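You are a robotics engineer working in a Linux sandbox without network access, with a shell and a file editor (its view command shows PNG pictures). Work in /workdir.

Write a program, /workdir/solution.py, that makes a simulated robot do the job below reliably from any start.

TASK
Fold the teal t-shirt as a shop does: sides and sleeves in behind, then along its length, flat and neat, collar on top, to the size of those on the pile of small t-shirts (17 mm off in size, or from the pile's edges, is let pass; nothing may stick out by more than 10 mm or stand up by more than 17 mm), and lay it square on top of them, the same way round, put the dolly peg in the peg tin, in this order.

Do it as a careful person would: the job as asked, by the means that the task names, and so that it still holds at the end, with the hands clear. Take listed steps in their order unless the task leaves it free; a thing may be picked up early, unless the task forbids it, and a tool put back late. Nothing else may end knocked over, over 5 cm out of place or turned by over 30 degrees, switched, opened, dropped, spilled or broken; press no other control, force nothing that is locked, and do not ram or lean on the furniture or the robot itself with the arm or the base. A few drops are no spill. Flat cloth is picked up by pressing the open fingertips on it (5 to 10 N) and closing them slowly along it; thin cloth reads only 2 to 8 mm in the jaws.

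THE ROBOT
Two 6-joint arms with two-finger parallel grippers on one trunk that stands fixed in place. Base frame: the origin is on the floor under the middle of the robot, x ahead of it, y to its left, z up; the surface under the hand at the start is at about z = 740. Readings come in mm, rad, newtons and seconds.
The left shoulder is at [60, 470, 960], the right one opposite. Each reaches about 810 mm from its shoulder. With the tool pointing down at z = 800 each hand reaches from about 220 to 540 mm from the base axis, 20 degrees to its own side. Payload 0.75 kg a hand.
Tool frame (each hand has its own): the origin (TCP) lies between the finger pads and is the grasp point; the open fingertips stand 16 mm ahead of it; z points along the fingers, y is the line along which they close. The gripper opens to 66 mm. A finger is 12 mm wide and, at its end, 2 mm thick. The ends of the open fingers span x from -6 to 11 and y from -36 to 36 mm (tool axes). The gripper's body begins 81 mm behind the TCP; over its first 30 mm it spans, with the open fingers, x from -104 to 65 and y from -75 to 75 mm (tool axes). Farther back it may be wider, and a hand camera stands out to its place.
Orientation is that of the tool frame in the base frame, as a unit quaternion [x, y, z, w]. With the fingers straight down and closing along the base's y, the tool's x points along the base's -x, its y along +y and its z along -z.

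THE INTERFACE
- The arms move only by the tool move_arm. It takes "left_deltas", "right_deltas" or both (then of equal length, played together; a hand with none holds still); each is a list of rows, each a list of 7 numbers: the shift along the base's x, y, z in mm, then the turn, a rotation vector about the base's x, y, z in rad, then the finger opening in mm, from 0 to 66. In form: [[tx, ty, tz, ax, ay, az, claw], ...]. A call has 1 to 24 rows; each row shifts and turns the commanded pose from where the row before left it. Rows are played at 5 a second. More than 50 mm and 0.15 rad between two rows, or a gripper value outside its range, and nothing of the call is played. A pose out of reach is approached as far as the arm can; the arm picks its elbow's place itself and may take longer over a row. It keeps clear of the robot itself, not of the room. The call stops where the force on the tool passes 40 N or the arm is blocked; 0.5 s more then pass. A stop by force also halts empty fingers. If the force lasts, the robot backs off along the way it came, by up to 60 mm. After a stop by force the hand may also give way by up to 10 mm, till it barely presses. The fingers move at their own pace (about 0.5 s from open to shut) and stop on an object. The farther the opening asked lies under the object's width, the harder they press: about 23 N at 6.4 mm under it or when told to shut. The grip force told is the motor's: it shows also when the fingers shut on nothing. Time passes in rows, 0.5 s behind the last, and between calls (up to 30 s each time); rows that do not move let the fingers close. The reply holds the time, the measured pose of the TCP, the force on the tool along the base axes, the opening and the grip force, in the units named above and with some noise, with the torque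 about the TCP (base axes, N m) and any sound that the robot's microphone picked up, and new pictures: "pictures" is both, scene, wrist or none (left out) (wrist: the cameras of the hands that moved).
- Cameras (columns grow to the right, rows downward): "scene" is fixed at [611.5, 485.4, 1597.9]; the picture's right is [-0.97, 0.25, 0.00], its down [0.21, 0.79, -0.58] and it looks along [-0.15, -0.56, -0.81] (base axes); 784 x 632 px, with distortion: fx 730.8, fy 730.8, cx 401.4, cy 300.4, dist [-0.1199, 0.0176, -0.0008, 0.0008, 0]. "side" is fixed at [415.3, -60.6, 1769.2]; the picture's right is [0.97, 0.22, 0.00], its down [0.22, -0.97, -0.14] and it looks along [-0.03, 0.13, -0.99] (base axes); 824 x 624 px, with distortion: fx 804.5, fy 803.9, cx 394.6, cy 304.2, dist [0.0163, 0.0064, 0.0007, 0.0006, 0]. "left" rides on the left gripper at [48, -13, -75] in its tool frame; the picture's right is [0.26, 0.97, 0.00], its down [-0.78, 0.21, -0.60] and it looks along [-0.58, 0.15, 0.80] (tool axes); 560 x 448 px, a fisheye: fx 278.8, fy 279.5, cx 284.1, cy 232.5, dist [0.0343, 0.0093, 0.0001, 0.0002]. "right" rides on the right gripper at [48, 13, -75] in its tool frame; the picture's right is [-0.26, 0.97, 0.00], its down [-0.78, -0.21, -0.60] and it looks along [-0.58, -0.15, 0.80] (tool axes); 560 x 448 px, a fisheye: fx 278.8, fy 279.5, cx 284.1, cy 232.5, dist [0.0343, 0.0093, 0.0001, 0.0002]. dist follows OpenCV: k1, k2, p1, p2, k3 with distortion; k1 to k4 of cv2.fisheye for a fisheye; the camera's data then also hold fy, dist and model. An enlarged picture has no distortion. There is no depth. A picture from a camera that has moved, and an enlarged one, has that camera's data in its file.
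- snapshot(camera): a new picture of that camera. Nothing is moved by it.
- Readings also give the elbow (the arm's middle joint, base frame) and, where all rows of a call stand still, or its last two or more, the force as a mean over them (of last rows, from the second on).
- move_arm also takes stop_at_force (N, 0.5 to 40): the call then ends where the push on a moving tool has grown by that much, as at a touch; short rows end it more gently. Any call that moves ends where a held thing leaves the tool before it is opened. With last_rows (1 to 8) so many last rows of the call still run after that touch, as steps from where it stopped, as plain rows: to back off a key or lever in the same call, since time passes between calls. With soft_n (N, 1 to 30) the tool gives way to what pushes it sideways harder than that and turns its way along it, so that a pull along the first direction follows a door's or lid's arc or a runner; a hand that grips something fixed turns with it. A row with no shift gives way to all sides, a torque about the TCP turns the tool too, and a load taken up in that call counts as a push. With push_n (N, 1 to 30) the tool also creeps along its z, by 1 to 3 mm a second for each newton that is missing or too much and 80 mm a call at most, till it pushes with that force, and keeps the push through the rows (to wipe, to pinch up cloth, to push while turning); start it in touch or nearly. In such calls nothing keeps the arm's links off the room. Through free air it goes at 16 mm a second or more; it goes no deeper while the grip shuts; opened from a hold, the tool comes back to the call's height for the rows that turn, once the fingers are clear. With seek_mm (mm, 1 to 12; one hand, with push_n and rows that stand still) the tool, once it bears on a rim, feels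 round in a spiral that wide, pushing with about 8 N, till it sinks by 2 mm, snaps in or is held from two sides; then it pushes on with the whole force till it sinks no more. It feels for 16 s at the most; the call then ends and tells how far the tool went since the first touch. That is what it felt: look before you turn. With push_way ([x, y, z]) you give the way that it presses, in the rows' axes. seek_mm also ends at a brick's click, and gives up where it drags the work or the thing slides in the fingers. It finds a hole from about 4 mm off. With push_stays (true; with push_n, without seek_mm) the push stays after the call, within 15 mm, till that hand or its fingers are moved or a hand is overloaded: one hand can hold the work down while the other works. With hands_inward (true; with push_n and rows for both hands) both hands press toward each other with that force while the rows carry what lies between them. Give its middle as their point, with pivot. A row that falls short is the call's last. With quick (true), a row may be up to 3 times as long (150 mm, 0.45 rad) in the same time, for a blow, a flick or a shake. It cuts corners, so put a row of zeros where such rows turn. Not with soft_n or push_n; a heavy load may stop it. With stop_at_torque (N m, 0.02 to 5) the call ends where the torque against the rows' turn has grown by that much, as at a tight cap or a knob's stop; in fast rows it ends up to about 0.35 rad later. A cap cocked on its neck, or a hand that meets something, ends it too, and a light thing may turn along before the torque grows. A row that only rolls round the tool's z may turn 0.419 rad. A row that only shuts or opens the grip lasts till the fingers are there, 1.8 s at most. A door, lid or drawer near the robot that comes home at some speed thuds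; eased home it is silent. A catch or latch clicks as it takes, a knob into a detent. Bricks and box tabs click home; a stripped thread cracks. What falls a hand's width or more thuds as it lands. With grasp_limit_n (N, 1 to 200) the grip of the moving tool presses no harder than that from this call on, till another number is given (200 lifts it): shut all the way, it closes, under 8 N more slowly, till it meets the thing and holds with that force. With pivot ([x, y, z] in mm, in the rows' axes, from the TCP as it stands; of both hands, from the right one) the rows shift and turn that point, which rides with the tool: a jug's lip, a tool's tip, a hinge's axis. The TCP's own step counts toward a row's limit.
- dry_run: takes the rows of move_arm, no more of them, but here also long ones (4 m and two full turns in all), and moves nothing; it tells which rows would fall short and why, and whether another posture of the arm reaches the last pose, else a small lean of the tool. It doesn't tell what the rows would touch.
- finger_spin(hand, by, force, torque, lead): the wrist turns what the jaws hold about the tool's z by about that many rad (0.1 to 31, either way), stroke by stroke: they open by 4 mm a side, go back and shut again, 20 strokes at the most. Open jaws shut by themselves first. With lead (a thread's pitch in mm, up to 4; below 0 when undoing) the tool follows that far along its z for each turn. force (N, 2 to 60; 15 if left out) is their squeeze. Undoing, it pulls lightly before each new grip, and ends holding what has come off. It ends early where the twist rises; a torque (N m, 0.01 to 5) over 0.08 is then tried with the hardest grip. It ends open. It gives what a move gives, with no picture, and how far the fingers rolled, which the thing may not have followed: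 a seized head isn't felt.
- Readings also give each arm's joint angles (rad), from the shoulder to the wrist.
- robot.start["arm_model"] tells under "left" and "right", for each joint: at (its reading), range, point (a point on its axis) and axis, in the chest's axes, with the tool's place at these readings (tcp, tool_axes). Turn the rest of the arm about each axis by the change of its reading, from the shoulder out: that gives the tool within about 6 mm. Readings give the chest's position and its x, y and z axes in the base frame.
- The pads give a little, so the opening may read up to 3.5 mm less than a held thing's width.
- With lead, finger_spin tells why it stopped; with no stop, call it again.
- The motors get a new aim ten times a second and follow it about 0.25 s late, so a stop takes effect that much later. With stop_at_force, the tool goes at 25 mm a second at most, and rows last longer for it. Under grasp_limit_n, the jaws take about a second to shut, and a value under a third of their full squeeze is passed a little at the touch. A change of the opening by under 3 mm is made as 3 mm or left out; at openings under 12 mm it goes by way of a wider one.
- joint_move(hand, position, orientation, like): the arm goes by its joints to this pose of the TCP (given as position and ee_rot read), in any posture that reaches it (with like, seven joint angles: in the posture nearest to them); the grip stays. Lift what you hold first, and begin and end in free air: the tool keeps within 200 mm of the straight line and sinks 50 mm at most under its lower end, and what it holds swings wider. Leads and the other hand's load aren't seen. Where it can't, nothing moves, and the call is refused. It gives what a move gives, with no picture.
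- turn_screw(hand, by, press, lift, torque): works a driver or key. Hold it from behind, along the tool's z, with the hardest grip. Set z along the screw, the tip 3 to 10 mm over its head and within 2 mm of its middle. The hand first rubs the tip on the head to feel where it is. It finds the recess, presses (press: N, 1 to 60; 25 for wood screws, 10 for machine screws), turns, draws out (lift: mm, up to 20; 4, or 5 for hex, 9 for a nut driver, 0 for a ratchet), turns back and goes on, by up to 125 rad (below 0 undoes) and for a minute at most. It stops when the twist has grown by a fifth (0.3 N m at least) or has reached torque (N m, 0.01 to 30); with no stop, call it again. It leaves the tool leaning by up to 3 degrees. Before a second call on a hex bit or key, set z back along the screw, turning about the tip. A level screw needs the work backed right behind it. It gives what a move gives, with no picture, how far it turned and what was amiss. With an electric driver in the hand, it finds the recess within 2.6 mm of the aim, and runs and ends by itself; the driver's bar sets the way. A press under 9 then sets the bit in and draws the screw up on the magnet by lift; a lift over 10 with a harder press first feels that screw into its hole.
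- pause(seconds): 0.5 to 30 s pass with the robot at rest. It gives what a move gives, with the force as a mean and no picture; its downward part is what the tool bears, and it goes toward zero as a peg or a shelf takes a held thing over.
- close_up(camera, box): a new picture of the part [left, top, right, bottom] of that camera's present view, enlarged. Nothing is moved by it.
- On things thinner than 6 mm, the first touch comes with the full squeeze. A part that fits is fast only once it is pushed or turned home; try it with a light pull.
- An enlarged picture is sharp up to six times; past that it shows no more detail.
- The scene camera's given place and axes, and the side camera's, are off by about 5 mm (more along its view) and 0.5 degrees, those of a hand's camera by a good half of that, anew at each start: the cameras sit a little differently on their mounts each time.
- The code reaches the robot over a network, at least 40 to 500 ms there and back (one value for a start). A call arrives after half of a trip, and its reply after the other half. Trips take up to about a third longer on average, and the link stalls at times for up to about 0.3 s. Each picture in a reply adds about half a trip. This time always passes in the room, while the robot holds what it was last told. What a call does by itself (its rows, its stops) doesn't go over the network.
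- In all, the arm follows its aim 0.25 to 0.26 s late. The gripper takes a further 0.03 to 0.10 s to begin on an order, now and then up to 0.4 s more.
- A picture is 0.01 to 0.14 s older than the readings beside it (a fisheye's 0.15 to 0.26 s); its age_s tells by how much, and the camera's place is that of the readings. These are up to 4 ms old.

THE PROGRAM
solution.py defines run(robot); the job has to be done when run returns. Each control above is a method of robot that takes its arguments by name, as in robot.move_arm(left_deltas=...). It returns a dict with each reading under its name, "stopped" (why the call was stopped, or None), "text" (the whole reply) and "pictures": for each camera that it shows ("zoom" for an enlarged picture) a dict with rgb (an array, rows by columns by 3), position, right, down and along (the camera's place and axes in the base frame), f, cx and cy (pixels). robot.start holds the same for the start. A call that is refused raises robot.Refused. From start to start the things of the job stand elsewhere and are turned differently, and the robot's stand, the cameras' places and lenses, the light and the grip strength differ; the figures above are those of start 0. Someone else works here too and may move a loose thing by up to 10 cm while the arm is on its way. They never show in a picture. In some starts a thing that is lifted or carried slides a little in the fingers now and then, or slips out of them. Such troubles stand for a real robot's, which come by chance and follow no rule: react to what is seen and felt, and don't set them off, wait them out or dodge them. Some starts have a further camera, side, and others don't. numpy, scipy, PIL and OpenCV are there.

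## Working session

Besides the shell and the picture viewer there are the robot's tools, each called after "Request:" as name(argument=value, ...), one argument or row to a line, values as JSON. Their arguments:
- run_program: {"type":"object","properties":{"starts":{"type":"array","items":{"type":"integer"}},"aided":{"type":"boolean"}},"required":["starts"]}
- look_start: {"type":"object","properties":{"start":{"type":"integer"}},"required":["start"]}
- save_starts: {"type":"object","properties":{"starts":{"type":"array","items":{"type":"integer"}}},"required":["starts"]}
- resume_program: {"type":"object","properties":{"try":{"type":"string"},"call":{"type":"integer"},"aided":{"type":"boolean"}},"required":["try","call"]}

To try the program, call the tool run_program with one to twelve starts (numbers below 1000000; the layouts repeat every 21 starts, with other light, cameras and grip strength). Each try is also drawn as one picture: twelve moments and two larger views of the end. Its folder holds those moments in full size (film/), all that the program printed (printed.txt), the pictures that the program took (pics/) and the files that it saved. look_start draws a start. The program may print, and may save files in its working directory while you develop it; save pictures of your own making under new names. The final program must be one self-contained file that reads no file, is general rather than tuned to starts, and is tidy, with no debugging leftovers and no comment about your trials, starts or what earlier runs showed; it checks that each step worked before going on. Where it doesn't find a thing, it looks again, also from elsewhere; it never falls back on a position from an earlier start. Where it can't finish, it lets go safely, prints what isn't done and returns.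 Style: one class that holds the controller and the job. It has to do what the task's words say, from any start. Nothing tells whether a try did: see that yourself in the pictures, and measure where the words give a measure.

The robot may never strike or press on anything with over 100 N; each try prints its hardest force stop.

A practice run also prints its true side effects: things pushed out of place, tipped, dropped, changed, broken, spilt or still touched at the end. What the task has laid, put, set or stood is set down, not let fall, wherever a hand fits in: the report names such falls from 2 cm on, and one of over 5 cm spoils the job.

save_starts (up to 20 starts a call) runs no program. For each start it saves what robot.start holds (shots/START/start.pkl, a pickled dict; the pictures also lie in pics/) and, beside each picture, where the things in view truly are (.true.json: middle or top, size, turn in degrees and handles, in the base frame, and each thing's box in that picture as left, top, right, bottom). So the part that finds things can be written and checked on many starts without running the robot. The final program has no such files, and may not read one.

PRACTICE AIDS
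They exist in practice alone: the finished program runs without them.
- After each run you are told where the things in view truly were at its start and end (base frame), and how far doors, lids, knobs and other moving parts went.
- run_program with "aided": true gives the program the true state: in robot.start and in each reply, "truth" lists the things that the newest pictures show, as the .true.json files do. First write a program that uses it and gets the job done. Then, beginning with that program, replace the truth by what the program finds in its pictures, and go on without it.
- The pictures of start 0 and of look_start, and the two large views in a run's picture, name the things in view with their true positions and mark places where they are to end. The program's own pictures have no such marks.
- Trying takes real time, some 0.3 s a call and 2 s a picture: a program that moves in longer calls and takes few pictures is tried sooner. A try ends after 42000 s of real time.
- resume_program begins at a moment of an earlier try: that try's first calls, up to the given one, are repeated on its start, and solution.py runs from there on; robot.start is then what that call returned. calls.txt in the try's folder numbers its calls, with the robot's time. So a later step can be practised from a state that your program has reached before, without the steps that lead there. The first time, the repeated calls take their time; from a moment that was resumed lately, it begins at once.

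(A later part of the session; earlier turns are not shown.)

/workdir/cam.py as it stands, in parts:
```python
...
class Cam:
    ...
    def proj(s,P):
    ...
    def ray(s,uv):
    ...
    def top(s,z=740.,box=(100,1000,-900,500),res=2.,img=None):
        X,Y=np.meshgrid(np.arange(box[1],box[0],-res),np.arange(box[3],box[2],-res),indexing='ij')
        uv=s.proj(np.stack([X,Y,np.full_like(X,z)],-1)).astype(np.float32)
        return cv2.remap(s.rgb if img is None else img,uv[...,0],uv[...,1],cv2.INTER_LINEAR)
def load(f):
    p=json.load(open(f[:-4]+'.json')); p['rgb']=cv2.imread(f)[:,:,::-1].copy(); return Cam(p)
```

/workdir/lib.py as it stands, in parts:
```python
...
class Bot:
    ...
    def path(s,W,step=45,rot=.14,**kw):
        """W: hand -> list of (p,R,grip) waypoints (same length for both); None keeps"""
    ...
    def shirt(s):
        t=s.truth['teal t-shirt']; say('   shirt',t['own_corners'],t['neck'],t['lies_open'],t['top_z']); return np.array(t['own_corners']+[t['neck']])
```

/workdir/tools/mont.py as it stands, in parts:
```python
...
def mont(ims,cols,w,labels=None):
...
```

```bash
cd /workdir; for s in 1 2 3 4 9 13; do echo start $s; grep -E "^#.*stopped" -B1 runs/006_start$s/out.txt | cut -c1-330 | sed 's/(the readings are.*measured one//'; done; grep skip runs/006_start0/out.txt
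```

```text
start 1
#32 t=30.7 real=1  r:[ 415.4 -124.6 1165.5] e=[ 85.4  75.4 215.5] F=[29.4 -2.9 11.6] gap=63.6
#34 t=31.9 real=1 stopped in row 3 (right hand): the force on the tool passed its limit at 40 N  r:[ 442.9 -110.9 1169.2] e=[ 62.9 -80.9 269.2] F=[ -8.6  -9.8 -10.2] gap=65.7
    ['right hand out of reach, approached as far as the arm can: row 2 (row 2: the arm would meet the other arm; short by 18.0 mm and 0.052 rad)', "right joints allow a turn about the tool's z of: [6.109, 0.0]", 'stops so far: 1, the hardest at 40 N', 'stopped in row 3 (right hand): the force on the tool passed its limit at 40 N
#36 t=33.4 real=1 stopped in row 4 (right hand): the force on the tool passed its limit at 44 N  r:[ 450.3 -123.6 1118. ] e=[107.1  59.4 218. ] F=[-4.7 -4.9 -5.9] gap=65.7
    ["right joints allow a turn about the tool's z of: [5.934, 0.0]", 'stops so far: 2, the hardest at 44 N', 'stopped in row 4 (right hand): the force on the tool passed its limit at 44 N ']
#39 t=35.0 real=1 stopped in row 4 (right hand): the force on the tool passed its limit at 42 N  r:[ 458.8 -130.9 1066.4] e=[120.2  57.8 166.4] F=[-3.4 -4.1 -4.2] gap=65.7
    ["right joints allow a turn about the tool's z of: [5.934, 0.0]", 'stops so far: 3, the hardest at 44 N', 'stopped in row 4 (right hand): the force on the tool passed its limit at 42 N ']
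#42 t=36.7 real=2 stopped in row 5 (right hand): the force on the tool passed its limit at 40 N  r:[ 472.5 -134.  1003.7] e=[-61.9 -80.3 103.7] F=[ 0.2 -2.  -3.5] gap=65.7
start 2
#38 t=32.4 real=1  r:[ 367.4 -150.2 1147.5] e=[ 37.4  49.8 197.5] F=[28.7 -0.1 15.7] gap=62.4
#40 t=33.7 real=1 stopped in row 4 (right hand): the force on the tool passed its limit at 40 N  r:[ 414.7 -127.5 1131.2] e=[ 34.7 -97.5 231.2] F=[ 0.2 -5.8 -4.8] gap=65.6
start 3
#38 t=35.7 real=1  r:[ 360.4 -153.7 1163.7] e=[ 30.4  46.3 213.7] F=[24.4 -5.2 24.6] gap=62.3
#40 t=37.0 real=1 stopped in row 3 (right hand): the force on the tool passed its limit at 40 N  r:[ 391.6 -142.7 1153.8] e=[  11.6 -112.7  253.8] F=[ 0.6 -3.9 -4.2] gap=65.6
    ["right joints allow a turn about the tool's z of: [6.109, 0.0]", 'stops so far: 1, the hardest at 40 N', 'stopped in row 3 (right hand): the force on the tool passed its limit at 40 N ']
#42 t=39.0 real=2 stopped in row 6 (right hand): the force on the tool passed its limit at 46 N  r:[ 405.9 -161.6 1051.7] e=[-55.7 -91.4 151.7] F=[-1.8 -3.8 -4.4] gap=63.4
start 4
#38 t=40.4 real=1  r:[ 381.7  -99.  1165.8] e=[ 51.7 101.  215.8] F=[16.7 16.9 15.2] gap=65.9
#40 t=42.4 real=1 stopped in row 5 (right hand): the force on the tool passed its limit at 43 N  r:[ 435.3  -54.4 1167.7] e=[ 55.3 -24.4 267.7] F=[13.2  7.  10.5] gap=65.0
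start 9
#40 t=38.4 real=1  r:[ 451.4  -53.4 1175. ] e=[ 71.4 -23.4 275. ] F=[ 11.2 -30.9  18.8] gap=61.9
#42 t=39.7 real=1 stopped in row 3 (right hand): the force on the tool passed its limit at 40 N  r:[ 453.9  -54.  1172.8] e=[  47.9 -203.   322.8] F=[3.3 4.2 4. ] gap=62.4
    ['right hand out of reach, approached as far as the arm can: row 2 (row 2: the arm would meet the other arm; short by 34.0 mm and 0.052 rad)', "right joints allow a turn about the tool's z of: [6.109, 0.0]", 'stops so far: 1, the hardest at 40 N', 'stopped in row 3 (right hand): the force on the tool passed its limit at 40 N
#45 t=41.6 real=1 stopped in row 4 (right hand): the force on the tool passed its limit at 43 N  r:[ 459.5  -66.4 1125.8] e=[159.5 533.6   5.8] F=[-5.9 -6.2 -5.6] gap=65.9
start 13
#38 t=41.7 real=1  r:[ 374.4  -99.5 1163.6] e=[ 44.4 100.5 213.6] F=[12.1 14.  12.2] gap=66.0
#40 t=43.9 real=1 stopped in row 5 (right hand): the force on the tool passed its limit at 40 N  r:[ 428.2  -19.6 1156.5] e=[ 48.2  10.4 256.5] F=[5.8 4.1 5.3] gap=66.0
    ['right hand out of reach, approached as far as the arm can: row 5 (row 5: the arm would meet the other arm; short by 31.0 mm and 0.087 rad)', "right joints allow a turn about the tool's z of: [1.745, 0.0]", 'stops so far: 1, the hardest at 40 N', 'stopped in row 5 (right hand): the force on the tool passed its limit at 40 N
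#42 t=45.8 real=1 stopped in row 4 (right hand): the force on the tool passed its limit at 48 N  r:[ 430.   -31.1 1125.2] e=[ 168.5 -116.4  225.2] F=[-6.3 -8.2 -5.3] gap=66.0
    ["right joints allow a turn about the tool's z of: [1.92, 0.0]", 'stops so far: 2, the hardest at 48 N', 'stopped in row 4 (right hand): the force on the tool passed its limit at 48 N ']
#45 t=48.0 real=2 stopped in row 5 (right hand): the force on the tool passed its limit at 43 N  r:[ 436.5  -34.7 1087.7] e=[ 183.7 -125.   187.7] F=[-4.2 -5.  -6.3] gap=66.0
    ["right joints allow a turn about the tool's z of: [2.094, -0.175]", 'stops so far: 3, the hardest at 48 N', 'stopped in row 5 (right hand): the force on the tool passed its limit at 43 N ']
#48 t=50.5 real=2 stopped in row 6 (right hand): the force on the tool passed its limit at 40 N  r:[ 442.4  -38.7 1033.2] e=[142.4 561.3 -86.8] F=[ 0.8 -5.3 -8. ] gap=66.0
skip [ 420.   60. 1280.] (np.float64(-24.45307294220322), np.float64(1.712994927542729), np.float64(1.4999999999999998), np.float64(0.7171065175185447), np.float64(0.0))
skip [ 420.   60. 1280.] (np.float64(-24.45307294220322), np.float64(1.712994927542729), np.float64(-1.5), np.float64(0.7171065175185447), np.float64(0.0))
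skip [ 420.  -60. 1280.] (np.float64(-24.45307294220322), np.float64(1.712994927542729), np.float64(-1.4999999999999998), np.float64(0.7171065175185447), np.float64(0.0))
skip [ 420.  -60. 1280.] (np.float64(-24.45307294220322), np.float64(1.712994927542729), np.float64(1.5), np.float64(0.7171065175185447), np.float64(0.0))
```

```bash
cd /workdir; cat >> cam.py <<'E'
def logcams(run):
    log=pickle.load(open(run+'/log.pkl','rb')); out=[]
    for e in log:
        for n,p in e['pics'].items():
            p=dict(p); p['rgb']=cv2.imread(run+'/'+p['file'])[:,:,::-1].copy(); c=Cam(p); c.name=n; c.e=e; c.file=run+'/'+p['file']; out.append(c)
    return log,out
def classes(rgb):
    f=cv2.GaussianBlur(rgb,(0,0),.7).astype(np.float32)
    mx=f.max(2); mn=f.min(2); pale=(mx>.6*np.percentile(mx,95))&(mx-mn<.3*mx)&(mx<250)
    w=np.median(f[pale],axis=0); f=f/w
    hsv=cv2.cvtColor(f,cv2.COLOR_RGB2HSV); H,S,V=hsv[...,0],hsv[...,1],hsv[...,2]
    return dict(H=H,S=S,V=V,f=f)
E
python3 - <<'E'
import sys; sys.path[:0]=['/workdir','tools']
from cam import *
np.set_printoptions(precision=2,suppress=True,linewidth=200)
for s in (0,1,8,9,12,13):
    log,cams=logcams(f'runs/006_start{s}')
    T={}
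    for e in log[::-1]:
        for t in e.get('truth',[]):
            if 'centre' in t: T[t['name']]=t
    for c in cams:
        if c.e['n'] in(2,3):
            k=classes(c.rgb); o=f'{s} {c.name} '
            for n,z in(('dolly peg',750),('peg tin',745),('teal t-shirt',790),('folded orange t-shirt',800)):
                if n not in T: continue
                u,v=c.proj(np.array([*T[n]['centre'][:2],z])).astype(int)
                if 3<u<c.rgb.shape[1]-3 and 3<v<c.rgb.shape[0]-3: o+=f" {n[:8]} "+str(np.array([np.median(k[a][v-2:v+3,u-2:u+3]) for a in 'HSV']))
            print(o)
E
```

```text
0 scene  dolly pe [38.84  0.04  1.05] peg tin [4.64 0.74 0.85] teal t-s [186.46   0.59   0.69] folded o [23.1   0.63  0.88]
0 side  dolly pe [38.56  0.38  1.  ] peg tin [4.8  0.77 0.85] teal t-s [186.64   0.61   0.75]
1 scene  dolly pe [37.42  0.41  0.79] peg tin [4.78 0.76 0.84] teal t-s [186.97   0.61   0.67]
1 side  dolly pe [39.24  0.29  1.03] peg tin [4.78 0.76 0.89] teal t-s [186.1    0.63   0.68] folded o [27.05  0.62  1.03]
8 scene  dolly pe [39.84  0.36  1.02] peg tin [4.72 0.78 0.83] teal t-s [185.61   0.56   0.72]
8 side  dolly pe [38.84  0.34  1.05] peg tin [4.96 0.74 0.83] teal t-s [184.77   0.6    0.61] folded o [23.98  0.7   0.94]
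9 scene  dolly pe [35.07  0.54  0.68] peg tin [2.74 0.54 0.94] teal t-s [185.83   0.59   0.63] folded o [22.48  0.55  0.97]
9 side  dolly pe [37.62  0.38  1.02] peg tin [3.95 0.68 0.9 ] teal t-s [186.41   0.62   0.7 ]
12 scene  dolly pe [36.37  0.49  0.81] peg tin [4.96 0.72 0.89] teal t-s [189.09   0.57   0.73]
12 side  dolly pe [37.37  0.38  0.98] peg tin [4.42 0.78 0.79] teal t-s [187.37   0.62   0.71]
13 scene  dolly pe [37.33  0.32  1.08] peg tin [3.62 0.71 0.94] teal t-s [187.95   0.6    0.83]
13 side  dolly pe [37.3   0.35  0.97] peg tin [3.88 0.74 0.89] teal t-s [188.63   0.63   0.73]
```

```bash
cd /workdir; cat > tools/cal2.py <<'E'
import sys; sys.path.insert(0,'/workdir')
from cam import *
from scipy.optimize import least_squares
from scipy.ndimage import map_coordinates
np.set_printoptions(precision=1,suppress=True,linewidth=220)
def cen(uv):
    M=cv2.moments(cv2.convexHull(uv.astype(np.float32))); return np.array([M['m10'],M['m01']])/max(M['m00'],1e-6),M['m00']
def boxpts(c,yaw,hx,hy,r,z0,z1):
    a=np.radians(yaw); R=np.array([[np.cos(a),-np.sin(a)],[np.sin(a),np.cos(a)]]); P=[]
    for sx in(1,-1):
        for sy in(1,-1):
            for b in np.linspace(0,np.pi/2,4):
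                q=R@np.array([sx*(hx-r+r*np.cos(b)),sy*(hy-r+r*np.sin(b))])+c[:2]
                P+=[[*q,z0],[*q,z1]]
    return np.array(P)
def blobs(m,mn=25):
    n,l,st,ce=cv2.connectedComponentsWithStats(m.astype(np.uint8)); return [(l==i) for i in range(1,n) if st[i,4]>mn]
out={}
for run in sorted(glob.glob('runs/006_*')):
    log,cams=logcams(run); obs=[]
    for c in cams:
        k=classes(c.rgb); H,S,V=k['H'],k['S'],k['V']; T={t['name']:t for t in c.e.get('truth',[]) if 'centre' in t}
        dark=cv2.morphologyEx(((V<.3)&(S<.45)|(V<.12)).astype(np.uint8),cv2.MORPH_OPEN,np.ones((5,5))); dark[:2]=dark[-2:]=1; dark[:,:2]=dark[:,-2:]=1
        dark=cv2.dilate(dark,np.ones((7,7)))>0
        o={}
        for n,m in(('peg tin',((H<12)|(H>345))&(S>.42)&(V>.2)),('dolly peg',(H>28)&(H<48)&(S>.22)&(V>.5))):
            if n not in T: continue
            t=T[n]; P=boxpts(np.array(t['centre']),t['yaw'],48,73,15,740,790) if n=='peg tin' else boxpts(np.array(t['centre']),t['yaw'],5,53,3,742,752)
            uv,a=cen(c.proj(P)); best=None
            for b in blobs(m):
                q=np.argwhere(b)[:,::-1]; u,ar=cen(q)
                if np.linalg.norm(u-uv)<60 and .6<ar/a<1.5 and (b&dark).sum()<3: best=u
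            if best is not None: o[n]=(P,best)
        rec=dict(name=c.name,cam=Cam({**c.e['pics'][c.name]}),o=o,e={a:b for a,b in c.e.items() if a!='text'},file=c.file); obs.append(rec)
    out[run]=(log[0]['arm_model'],obs)
    print(run,[(r['name'][0],len(r['o'])) for r in obs])
pickle.dump(out,open('view/cal_obs.pkl','wb'))
E
python3 tools/cal2.py | tr -d "'( " | cut -c1-200
cat > tools/cal3.py <<'E'
import sys; sys.path.insert(0,'/workdir')
from cam import *
import copy
from scipy.optimize import least_squares
np.set_printoptions(precision=1,suppress=True,linewidth=220)
def cen(uv):
    M=cv2.moments(cv2.convexHull(uv.astype(np.float32))); return np.array([M['m10'],M['m01']])/max(M['m00'],1e-6)
D=pickle.load(open('view/cal_obs.pkl','rb'))
J=[0,1,3,4,5,6]
def axes(am,q):
    R=np.eye(3); t=np.zeros(3); out=[]
    for j in J:
        a=np.array(am['axis'][j]); p=np.array(am['point'][j]); out.append((R@a,R@p+t+[0,0,960]))
        Rj=Rot.from_rotvec(a*(q[j]-am['at'][j])).as_matrix(); t=R@(p-Rj@p)+t; R=R@Rj
    return out
for run,(am,obs) in D.items():
  for h in('left','right'):
    O=[r for r in obs if r['name']==h and r['o']]
    for r in O:
        r['ax']=axes(am[h],r['e'][h+'_joint angles']); r['tcp']=np.array(r['e'][h+'_position']); r['Rt']=Rot.from_quat(r['e'][h+'_ee_rot']).as_matrix()
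        r['P']={n:r['cam'].p+r['cam'].ray(cen(r['cam'].proj(P)))*np.linalg.norm(P.mean(0)-r['cam'].p) for n,(P,u) in r['o'].items()}
    def pose(r,x,mode):
        w=sum(a*d for (a,p),d in zip(r['ax'],x[:6])); c=copy.copy(r['cam'])
        v=sum(np.cross(a,r['tcp']-p)*d for (a,p),d in zip(r['ax'],x[:6]))
        if mode=='tcp': v=v*0
        v=v+x[9:12]*500
        Rw=Rot.from_rotvec(w).as_matrix(); c.p=r['tcp']+v+Rw@(c.p-r['tcp']); c.R=Rw@c.R@Rot.from_rotvec(x[6:9]).as_matrix(); return c,v
    for mode in('joint','tcp'):
        def res(x):
            e=[]
            for r in O:
                c,_=pose(r,x,mode)
                for n,(P,u) in r['o'].items(): e+=list(c.proj(r['P'][n])-u)
            return np.r_[e,x[:6]/.06,x[6:9]/.006,x[9:12]*500/(.5 if mode=='joint' else 5)]
        s=least_squares(res,np.zeros(12),loss='soft_l1',f_scale=2); e=res(s.x)[:-12]
        print(run[9:],h,mode,len(e)//2,'rms %.1f med %.1f'%(np.sqrt((e**2).mean()),np.median(abs(e))),np.degrees(s.x[:9]),'tcp err',pose(O[-1],s.x,mode)[1])
E
python3 tools/cal3.py
```

```text
runs/006_start0[s,1),r,1),l,1),s,1),s,1),s,0),l,1),l,1),l,1),l,1),l,1),l,1),l,1),s,0),l,1),s,0),l,1),s,0),r,0),r,1),r,1),r,1),r,1),r,1),r,1),r,1),r,0),s,1),r,0),s,1)]
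runs/006_start1[s,2),r,1),l,1),s,2),s,1),s,1),l,0),l,1),l,1),l,1),l,1),l,0),l,0),s,0),r,0),r,1),r,1),r,2),r,1),r,1),r,1),r,2),r,2),s,1),r,2),s,1),r,1),s,1)]
runs/006_start11[s,1),r,1),l,2),s,1),s,1),s,1),l,1),l,1),l,1),l,2),l,1),l,1),l,0),s,0),l,1),s,0),l,1),s,0),r,0),r,2),r,2),r,2),r,1),r,0),r,0),r,1),r,1),s,0),r,1),s,0),r,1),s,0)]
runs/006_start12[s,2),r,0),l,2),s,2),s,1),s,1),l,1),l,0),l,0),l,1),l,1),l,1),l,1),s,1),l,1),s,1),l,2),s,0),r,0),r,2),r,1),r,1),r,1),r,1),r,1),r,1)]
runs/006_start13[s,1),r,0),l,0),s,2),s,1),s,2),l,1),l,1),l,1),l,1),l,2),l,1),l,1),s,1),l,1),s,1),l,1),s,1),r,0),r,1),r,0),r,1),r,1),r,1),r,1),r,0),r,0),s,1),r,1),s,1)]
runs/006_start14[s,1),r,1),l,2),s,2),s,1),s,1),l,1),l,2),l,0),l,1),l,1),l,1),l,0),s,0),l,1),s,1),l,1),s,1),r,0),r,2),r,2),r,2),r,2),r,0),r,0),r,0),r,0),s,1),r,0),s,1),r,0),s,1)]
runs/006_start2[s,2),r,0),l,0),s,1),s,1),s,1),l,1),l,1),l,2),l,1),l,1),l,1),l,1),s,1),l,1),s,1),l,1),s,1),r,0),r,2),r,1),r,2),r,2),r,1),r,1),r,1),r,1),s,0),r,1),s,0),r,0),s,1)]
runs/006_start3[s,1),r,0),l,1),s,1),s,1),s,1),l,2),l,1),l,1),l,2),l,1),l,1),l,1),s,1),l,1),s,1),l,1),s,1),r,0),r,2),r,2),r,2),r,1),r,1),r,1),r,1),r,2),s,1),r,1),s,1),r,1),s,1)]
runs/006_start4[s,1),r,0),l,2),s,1),s,1),s,1),l,2),l,1),l,2),l,2),l,2),l,1),l,1),s,1),l,1),s,1),l,1),s,1),r,0),r,2),r,0),r,1),r,1),r,1),r,1),r,0),r,0),s,1),r,0),s,1),r,0),s,1)]
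runs/006_start5[s,1),r,1),l,2),s,1),s,1),s,1),l,2),l,1),l,2),l,2),l,2),l,1),l,1),s,1),l,1),s,1),l,1),s,1),r,0),r,2),r,2),r,2),r,1),r,1),r,1),r,0),r,0),s,2),r,0),s,2),r,0),s,2)]
runs/006_start8[s,2),r,1),l,2),s,2),s,1),s,1),l,1),l,1),l,1),l,1),l,1),l,1),l,1),s,2),l,1),s,2),l,1),s,2),r,0),r,2),r,2),r,2),r,1),r,1),r,1),r,1),r,1),s,2),r,1),s,2)]
runs/006_start9[s,1),r,1),l,1),s,2),s,1),s,1),l,1),l,1),l,1),l,1),l,1),l,1),l,1),s,2),l,1),s,2),l,1),s,2),r,0),r,2),r,2),r,2),r,1),r,0),r,0),r,1),r,1),s,2)]Traceback (most recent call last):
  File "/workdir/tools/cal3.py", line 20, in <module>
    r['ax']=axes(am[h],r['e'][h+'_joint angles']); r['tcp']=np.array(r['e'][h+'_position']); r['Rt']=Rot.from_quat(r['e'][h+'_ee_rot']).as_matrix()
                       ~~~~~~^^^^^^^^^^^^^^^^^^^
KeyError: 'left_joint angles'
```

```bash
cd /workdir; python3 - <<'E'
s=open('cam.py').read()
s=s.replace("""    for e in log:
        for n,p in e['pics']""","""    last={}
    for e in log:
        for k in last:
            if k not in e: e[k]=last[k]
        last={k:v for k,v in e.items() if k.startswith(('left_','right_','time_s'))}
        for n,p in e['pics']""")
open('cam.py','w').write(s)
E
sed -i 's/5,53,3,742,752/6,53,3,741,753/; s/.6<ar\/a<1.5/(.7<ar\/a<1.3 or n=="dolly peg" and .6<ar\/a<2.5)/' tools/cal2.py; python3 tools/cal2.py >/dev/null; python3 tools/cal3.py
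```

```text
start0 left joint 11 rms 0.7 med 0.4 [-1.5 -0.2  0.2  4.3 -0.  -2.7 -0.4  0.1  0.1] tcp err [ 2.2  1.7 -0.4]
start0 left tcp 11 rms 0.7 med 0.2 [-2.   0.1  0.1  4.8 -0.1 -3.5 -0.2  0.1  0.1] tcp err [0.7 1.7 2. ]
start0 right joint 8 rms 1.4 med 0.7 [ 0.1 -3.2  4.5  2.4 -6.3  2.9  0.4  0.5  0.1] tcp err [-14.7   1.3   6.5]
start0 right tcp 8 rms 0.6 med 0.2 [ 0.5 -0.5 -0.5  1.7 -5.6  3.6  0.3  0.6  0.3] tcp err [-15.    2.3  -5.4]
start1 left joint 5 rms 0.9 med 0.6 [ 1.4 -1.1  0.6 -2.7 -0.9 -0.7 -0.2 -0.2 -0.1] tcp err [-3.1 -0.9  6.7]
start1 left tcp 5 rms 1.0 med 0.6 [-0.3 -0.4 -0.4 -1.8 -0.7 -2.5 -0.2 -0.3 -0.1] tcp err [-0.1 -1.2  1.1]
start1 right joint 15 rms 1.4 med 0.8 [-0.1  1.8 -2.1 -0.5  2.2 -2.4 -0.  -0.1 -0.2] tcp err [ 4.8  1.1 -6. ]
start1 right tcp 15 rms 1.5 med 0.6 [-0.5 -0.5 -0.5 -0.4  3.4 -2.7 -0.  -0.1 -0.2] tcp err [ 6.3  1.7 -5.3]
start11 left joint 10 rms 2.1 med 1.0 [-1.1 -1.2  0.6  5.1  0.5  3.5 -0.3  0.2  0.1] tcp err [-6.8  0.9  6.9]
start11 left tcp 10 rms 2.1 med 0.7 [-1.7  0.   0.   5.6  0.6  2.9 -0.2  0.2  0.1] tcp err [-4.  -2.6  5.6]
start11 right joint 12 rms 1.4 med 0.5 [-1.3 -0.9  0.6  3.9 -0.8 -2.9  0.2  0.2  0.1] tcp err [-1.4  0.4  5.3]
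start11 right tcp 12 rms 1.1 med 0.4 [-3.9  0.4  0.4  4.2 -2.7 -4.7  0.3  0.2  0. ] tcp err [-9.1 -1.8  2.9]
start12 left joint 10 rms 0.5 med 0.4 [ 0.7 -0.9  0.5 -0.3 -0.2 -0.4 -0.2  0.2  0.1] tcp err [-4.9 -2.9  5.8]
start12 left tcp 10 rms 0.5 med 0.5 [ 1.1 -0.2 -0.2  0.7  0.4  0.4 -0.2  0.2  0.1] tcp err [2.7 0.2 5.2]
start12 right joint 8 rms 0.7 med 0.5 [ 0.9  1.2 -2.1 -2.9  3.2  2.9  0.   0.   0. ] tcp err [-2.3 -2.8 -5.8]
start12 right tcp 8 rms 0.7 med 0.3 [ 0.5  0.9  0.9 -2.7  0.4  2.8 -0.   0.1  0.1] tcp err [-3.8 -6.  -2.4]
start13 left joint 10 rms 0.5 med 0.2 [ 0.4  1.1  0.8 -2.  -0.6 -0.3 -0.2  0.   0. ] tcp err [  5.4  -3.1 -14.1]
start13 left tcp 10 rms 0.6 med 0.4 [ 1.1  0.6  0.6 -2.7 -0.8 -0.1 -0.   0.1  0.1] tcp err [ 0.  -0.9 -5. ]
start13 right joint 6 rms 0.4 med 0.3 [-1.2  0.2 -1.7  2.2  2.4 -2.3 -0.2  0.1  0.1] tcp err [ 5.1 -5.5  4.7]
start13 right tcp 6 rms 0.3 med 0.3 [-3.3  0.4  0.4  3.   1.  -4.  -0.1  0.2  0.1] tcp err [ 1.2 -0.1 -0.5]
start14 left joint 8 rms 1.0 med 0.6 [ 0.7 -1.8  3.  -0.2 -0.5 -0.8 -0.2 -0.   0. ] tcp err [-7.7 -0.5  0.8]
start14 left tcp 8 rms 1.2 med 0.7 [-0.4  1.1  1.1  0.7 -0.5 -1.3 -0.1  0.2  0.2] tcp err [-0.8 -0.7  1.3]
start14 right joint 9 rms 1.0 med 0.7 [ 0.3 -0.6 -0.2  3.2 -0.3  0.   0.2 -0.1 -0.1] tcp err [-9.9  7.1  6.6]
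start14 right tcp 9 rms 1.0 med 0.8 [ 1.3 -0.4 -0.4  4.4 -0.7  1.2  0.3 -0.1 -0. ] tcp err [-4.8 -0.1  1.6]
start2 left joint 10 rms 3.4 med 0.7 [ 0.3  0.   2.2 -1.1 -1.5  1.7 -0.7  0.4  0.2] tcp err [  2.3  -3.7 -11.2]
start2 left tcp 10 rms 3.5 med 0.7 [ 1.3  0.1  0.1 -2.1  0.5  2.  -0.5  0.4  0.2] tcp err [-1.7 -4.9 -6. ]
start2 right joint 12 rms 1.6 med 0.7 [-0.5  0.2 -1.2  2.2  1.4  3.  -0.1  0.3  0.3] tcp err [-2.   2.   4.1]
start2 right tcp 12 rms 1.5 med 0.4 [-1.   0.2  0.2  2.7  0.3  2.8 -0.2  0.4  0.3] tcp err [ 0.5  3.1 -1.7]
start3 left joint 12 rms 0.8 med 0.2 [ 0.1  0.4 -0.4 -1.3 -1.8  0.9 -0.3 -0.  -0. ] tcp err [ 6.  -3.1  2.6]
start3 left tcp 12 rms 0.9 med 0.3 [-0.3 -0.8 -0.8 -1.7 -0.4  0.7 -0.3 -0.1 -0. ] tcp err [ 3.  -4.3  0.6]
start3 right joint 14 rms 1.1 med 0.5 [ 1.4  1.4 -0.2 -1.  -3.6  1.4 -1.   0.3  0.2] tcp err [-3.  20.  -7.7]
start3 right tcp 14 rms 1.3 med 0.7 [-1.3  0.6  0.6 -1.7 -4.6  0.2 -0.7 -0.   0. ] tcp err [-8.  20.1 -7.8]
start4 left joint 15 rms 0.6 med 0.5 [ 0.1  1.7 -1.5 -1.6  1.4  2.5 -0.2 -0.  -0. ] tcp err [  4.8   1.  -11.1]
start4 left tcp 15 rms 0.6 med 0.4 [ 0.3  0.8  0.8 -2.   0.5  2.6 -0.1 -0.1 -0.1] tcp err [ 5.9 -3.5 -6.5]
start4 right joint 6 rms 0.3 med 0.2 [ 1.3  2.3 -0.1 -2.9 -1.1  2.5 -0.5  0.2  0.1] tcp err [  6.1  10.3 -18. ]
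start4 right tcp 6 rms 0.6 med 0.4 [ 1.7  0.4  0.4 -3.3 -0.7  3.7 -0.2  0.4  0.2] tcp err [-1.3 -0.6 -5.9]
start5 left joint 15 rms 2.0 med 0.4 [ 1.   0.9 -1.7 -2.9  0.2 -0.7  0.4  0.1  0.2] tcp err [ 0.5 -2.5  0.8]
start5 left tcp 15 rms 1.4 med 0.6 [ 0.7  1.7  1.7 -4.5 -1.2 -0.8  0.4  0.3  0.2] tcp err [  7.1 -22.7   1.7]
start5 right joint 10 rms 1.5 med 0.9 [ 0.1 -0.5  1.3 -0.2 -0.9 -0.7  0.   0.2  0.1] tcp err [ 0.4  0.3 -1.2]
start5 right tcp 10 rms 1.4 med 1.2 [-0.6  0.6  0.6 -0.2 -1.9 -1.4  0.1  0.1  0.1] tcp err [-3.3 -2.7 -3.6]
start8 left joint 11 rms 0.7 med 0.5 [-0.6  0.8 -0.4  2.   0.9  1.9 -0.2  0.6  0.3] tcp err [-0.2 -0.2 -8.4]
start8 left tcp 11 rms 0.6 med 0.4 [-0.7  0.7  0.7  2.2  0.3  1.8 -0.1  0.6  0.3] tcp err [ 2.1 -2.5 -3.4]
start8 right joint 13 rms 0.5 med 0.3 [ 0.1  1.5 -1.2 -0.4  1.4 -2.7 -0.6  0.6  0.2] tcp err [ 1.   1.1 -9.4]
start8 right tcp 13 rms 0.5 med 0.3 [ 0.1  0.9  0.9 -0.   0.2 -2.6 -0.6  0.7  0.3] tcp err [ 3.7 -0.7 -3.1]
start9 left joint 10 rms 0.7 med 0.3 [ 2.2 -1.8  1.1 -2.9 -0.7 -0.1 -0.3  0.2  0.2] tcp err [-13.   -5.1  14.5]
start9 left tcp 10 rms 0.7 med 0.3 [-0.5  0.1  0.1 -1.7 -0.3 -0.2 -0.5  0.2  0.2] tcp err [ 5.  -5.   1.1]
start9 right joint 10 rms 0.6 med 0.4 [ 0.  -0.5  0.4 -0.4 -0.9 -1.   0.2 -0.1 -0.1] tcp err [ 1.1 -0.2  4. ]
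start9 right tcp 10 rms 0.5 med 0.2 [-0.6  0.1  0.1 -0.7 -1.4 -1.3  0.1 -0.1 -0.1] tcp err [-4.1  0.3  1.2]
```

```bash
cd /workdir; rm -f view/m1.png; python3 - <<'E'
import sys; sys.path[:0]=['/workdir','tools']
from cam import *; from mont import mont
ims=[]
box=(100,1050,-950,650); res=4.
for s in range(21):
    d=pickle.load(open(f'shots/{s}/start.pkl','rb'))
    out=None
    for n in('scene','side','right','left'):
        c=Cam(d['pictures'][n]); t=c.top(res=res,box=box)
        if out is None: out=t
        else:
            m=(out.max(2)<60)&(t.max(2)>80); out[m]=t[m]
    out=out[:,:,::-1].copy()
    P=lambda x,y:(int((box[3]-y)/res),int((box[1]-x)/res))
    for sy in(470,-470):
        for r,col in((600,(0,200,0)),(735,(255,0,0))): cv2.circle(out,P(60,sy),int(r/res),col,1)
    ims.append(out)
cv2.imwrite('view/m1.png',mont(ims,5,390,list(range(21))))
E
```

```text
(no output)
```

View /workdir/view/m1.png

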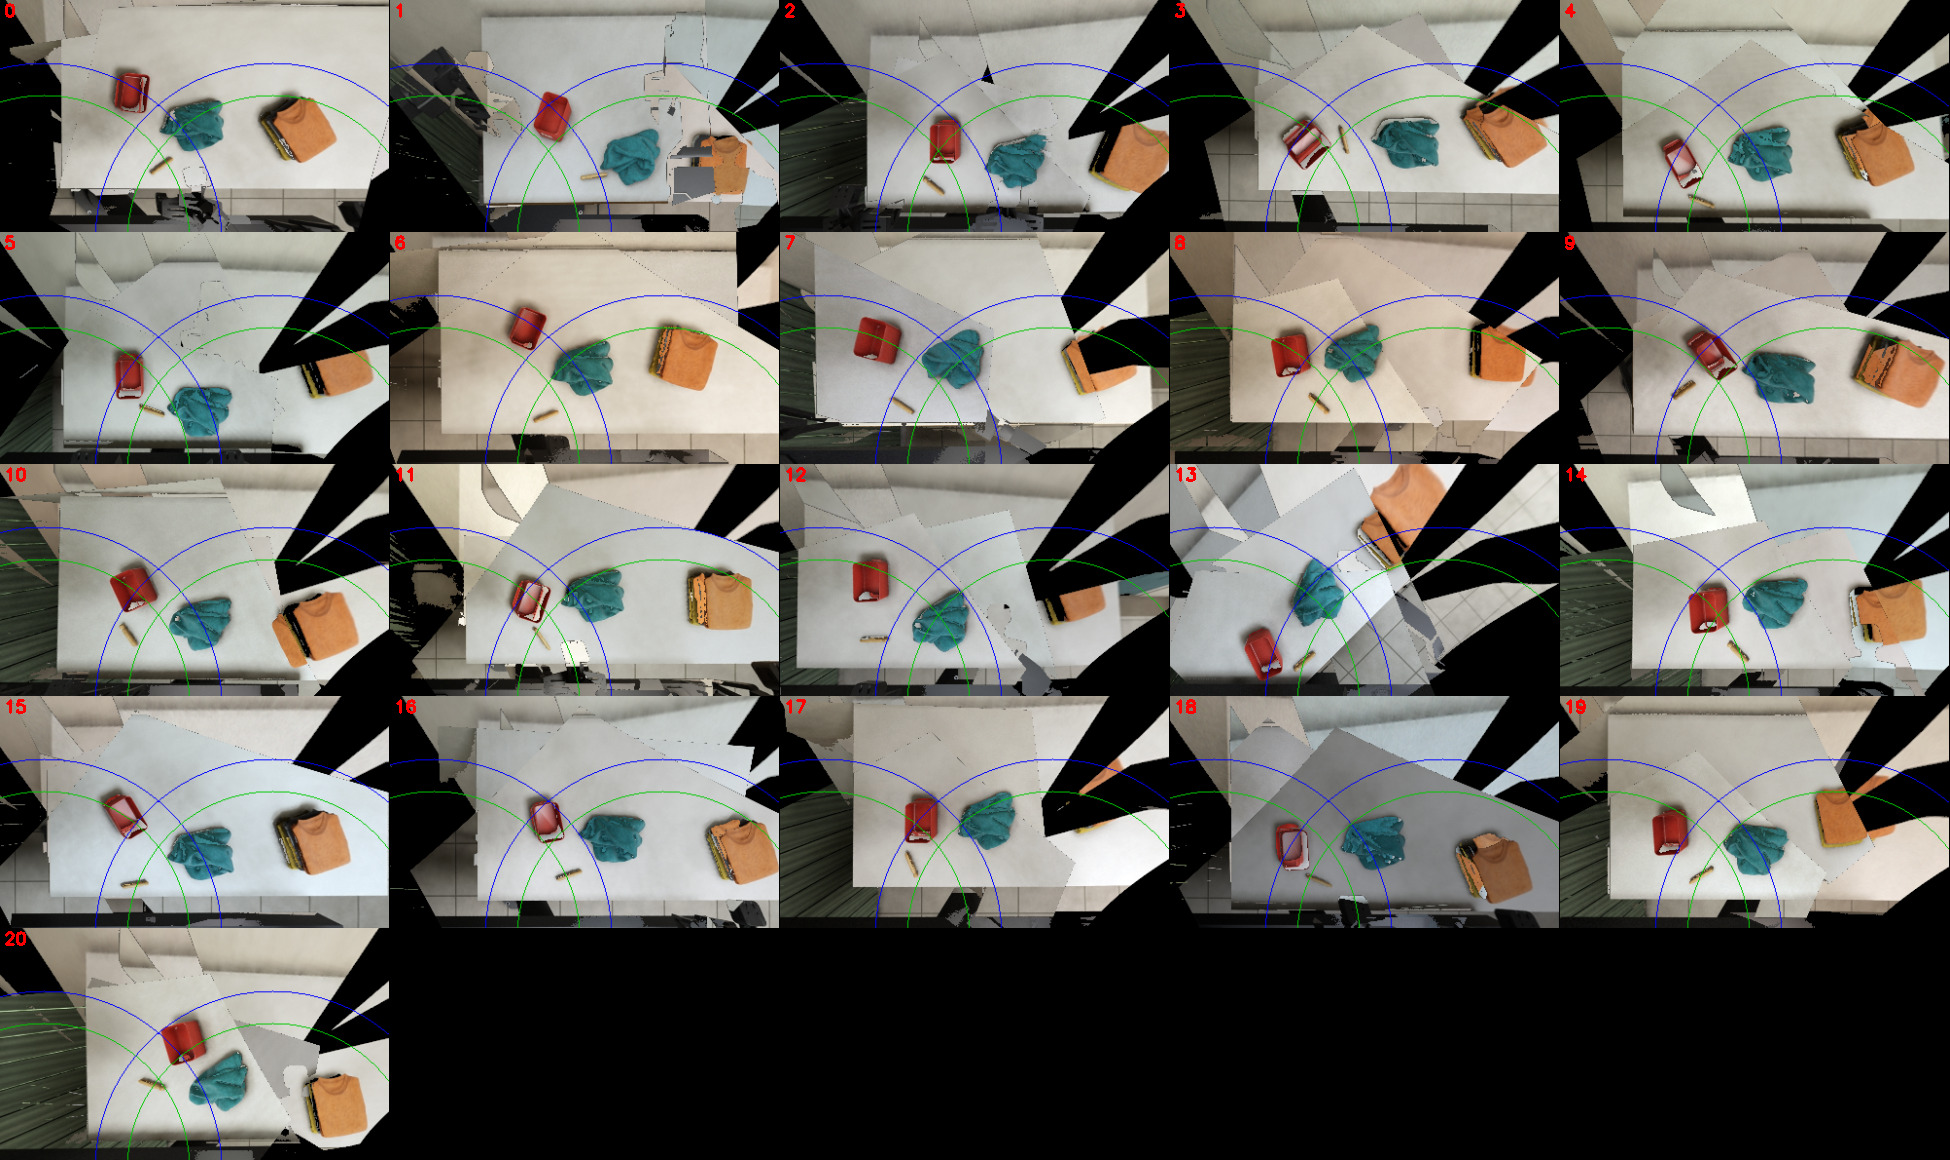

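```bash
cd /workdir; rm -f view/m1.png; python3 - <<'E'
import sys; sys.path[:0]=['/workdir','tools']
from cam import *; from mont import mont
ims=[]
for s,n in((0,'side'),(14,'side'),(5,'side'),(5,'scene'),(7,'scene'),(19,'scene')):
    d=pickle.load(open(f'shots/{s}/start.pkl','rb')); c=Cam(d['pictures'][n])
    t=[t for t in json.load(open(f'shots/{s}/pics/000_{n}.true.json'))['things'] if 'teal' in t['name']][0]
    u,v=c.proj(np.array(t['centre'])).astype(int); r=135; k=2.2
    im=cv2.warpAffine(c.rgb[:,:,::-1],np.array([[k,0,-(u-r)*k],[0,k,-(v-r)*k]]),(int(2*r*k),)*2,flags=cv2.INTER_CUBIC)
    for p,l in zip(t['own_corners']+[t['neck']],['H1','H2','S1','S2','N']):
        q=((c.proj(np.array(p))-[u-r,v-r])*k).astype(int); cv2.circle(im,tuple(q),3,(0,0,255),-1); cv2.putText(im,l,tuple(q+4),0,.6,(0,255,255),1)
    ims.append(im)
cv2.imwrite('view/m1.png',mont(ims,3,560))
E
```

```text
(no output)
```

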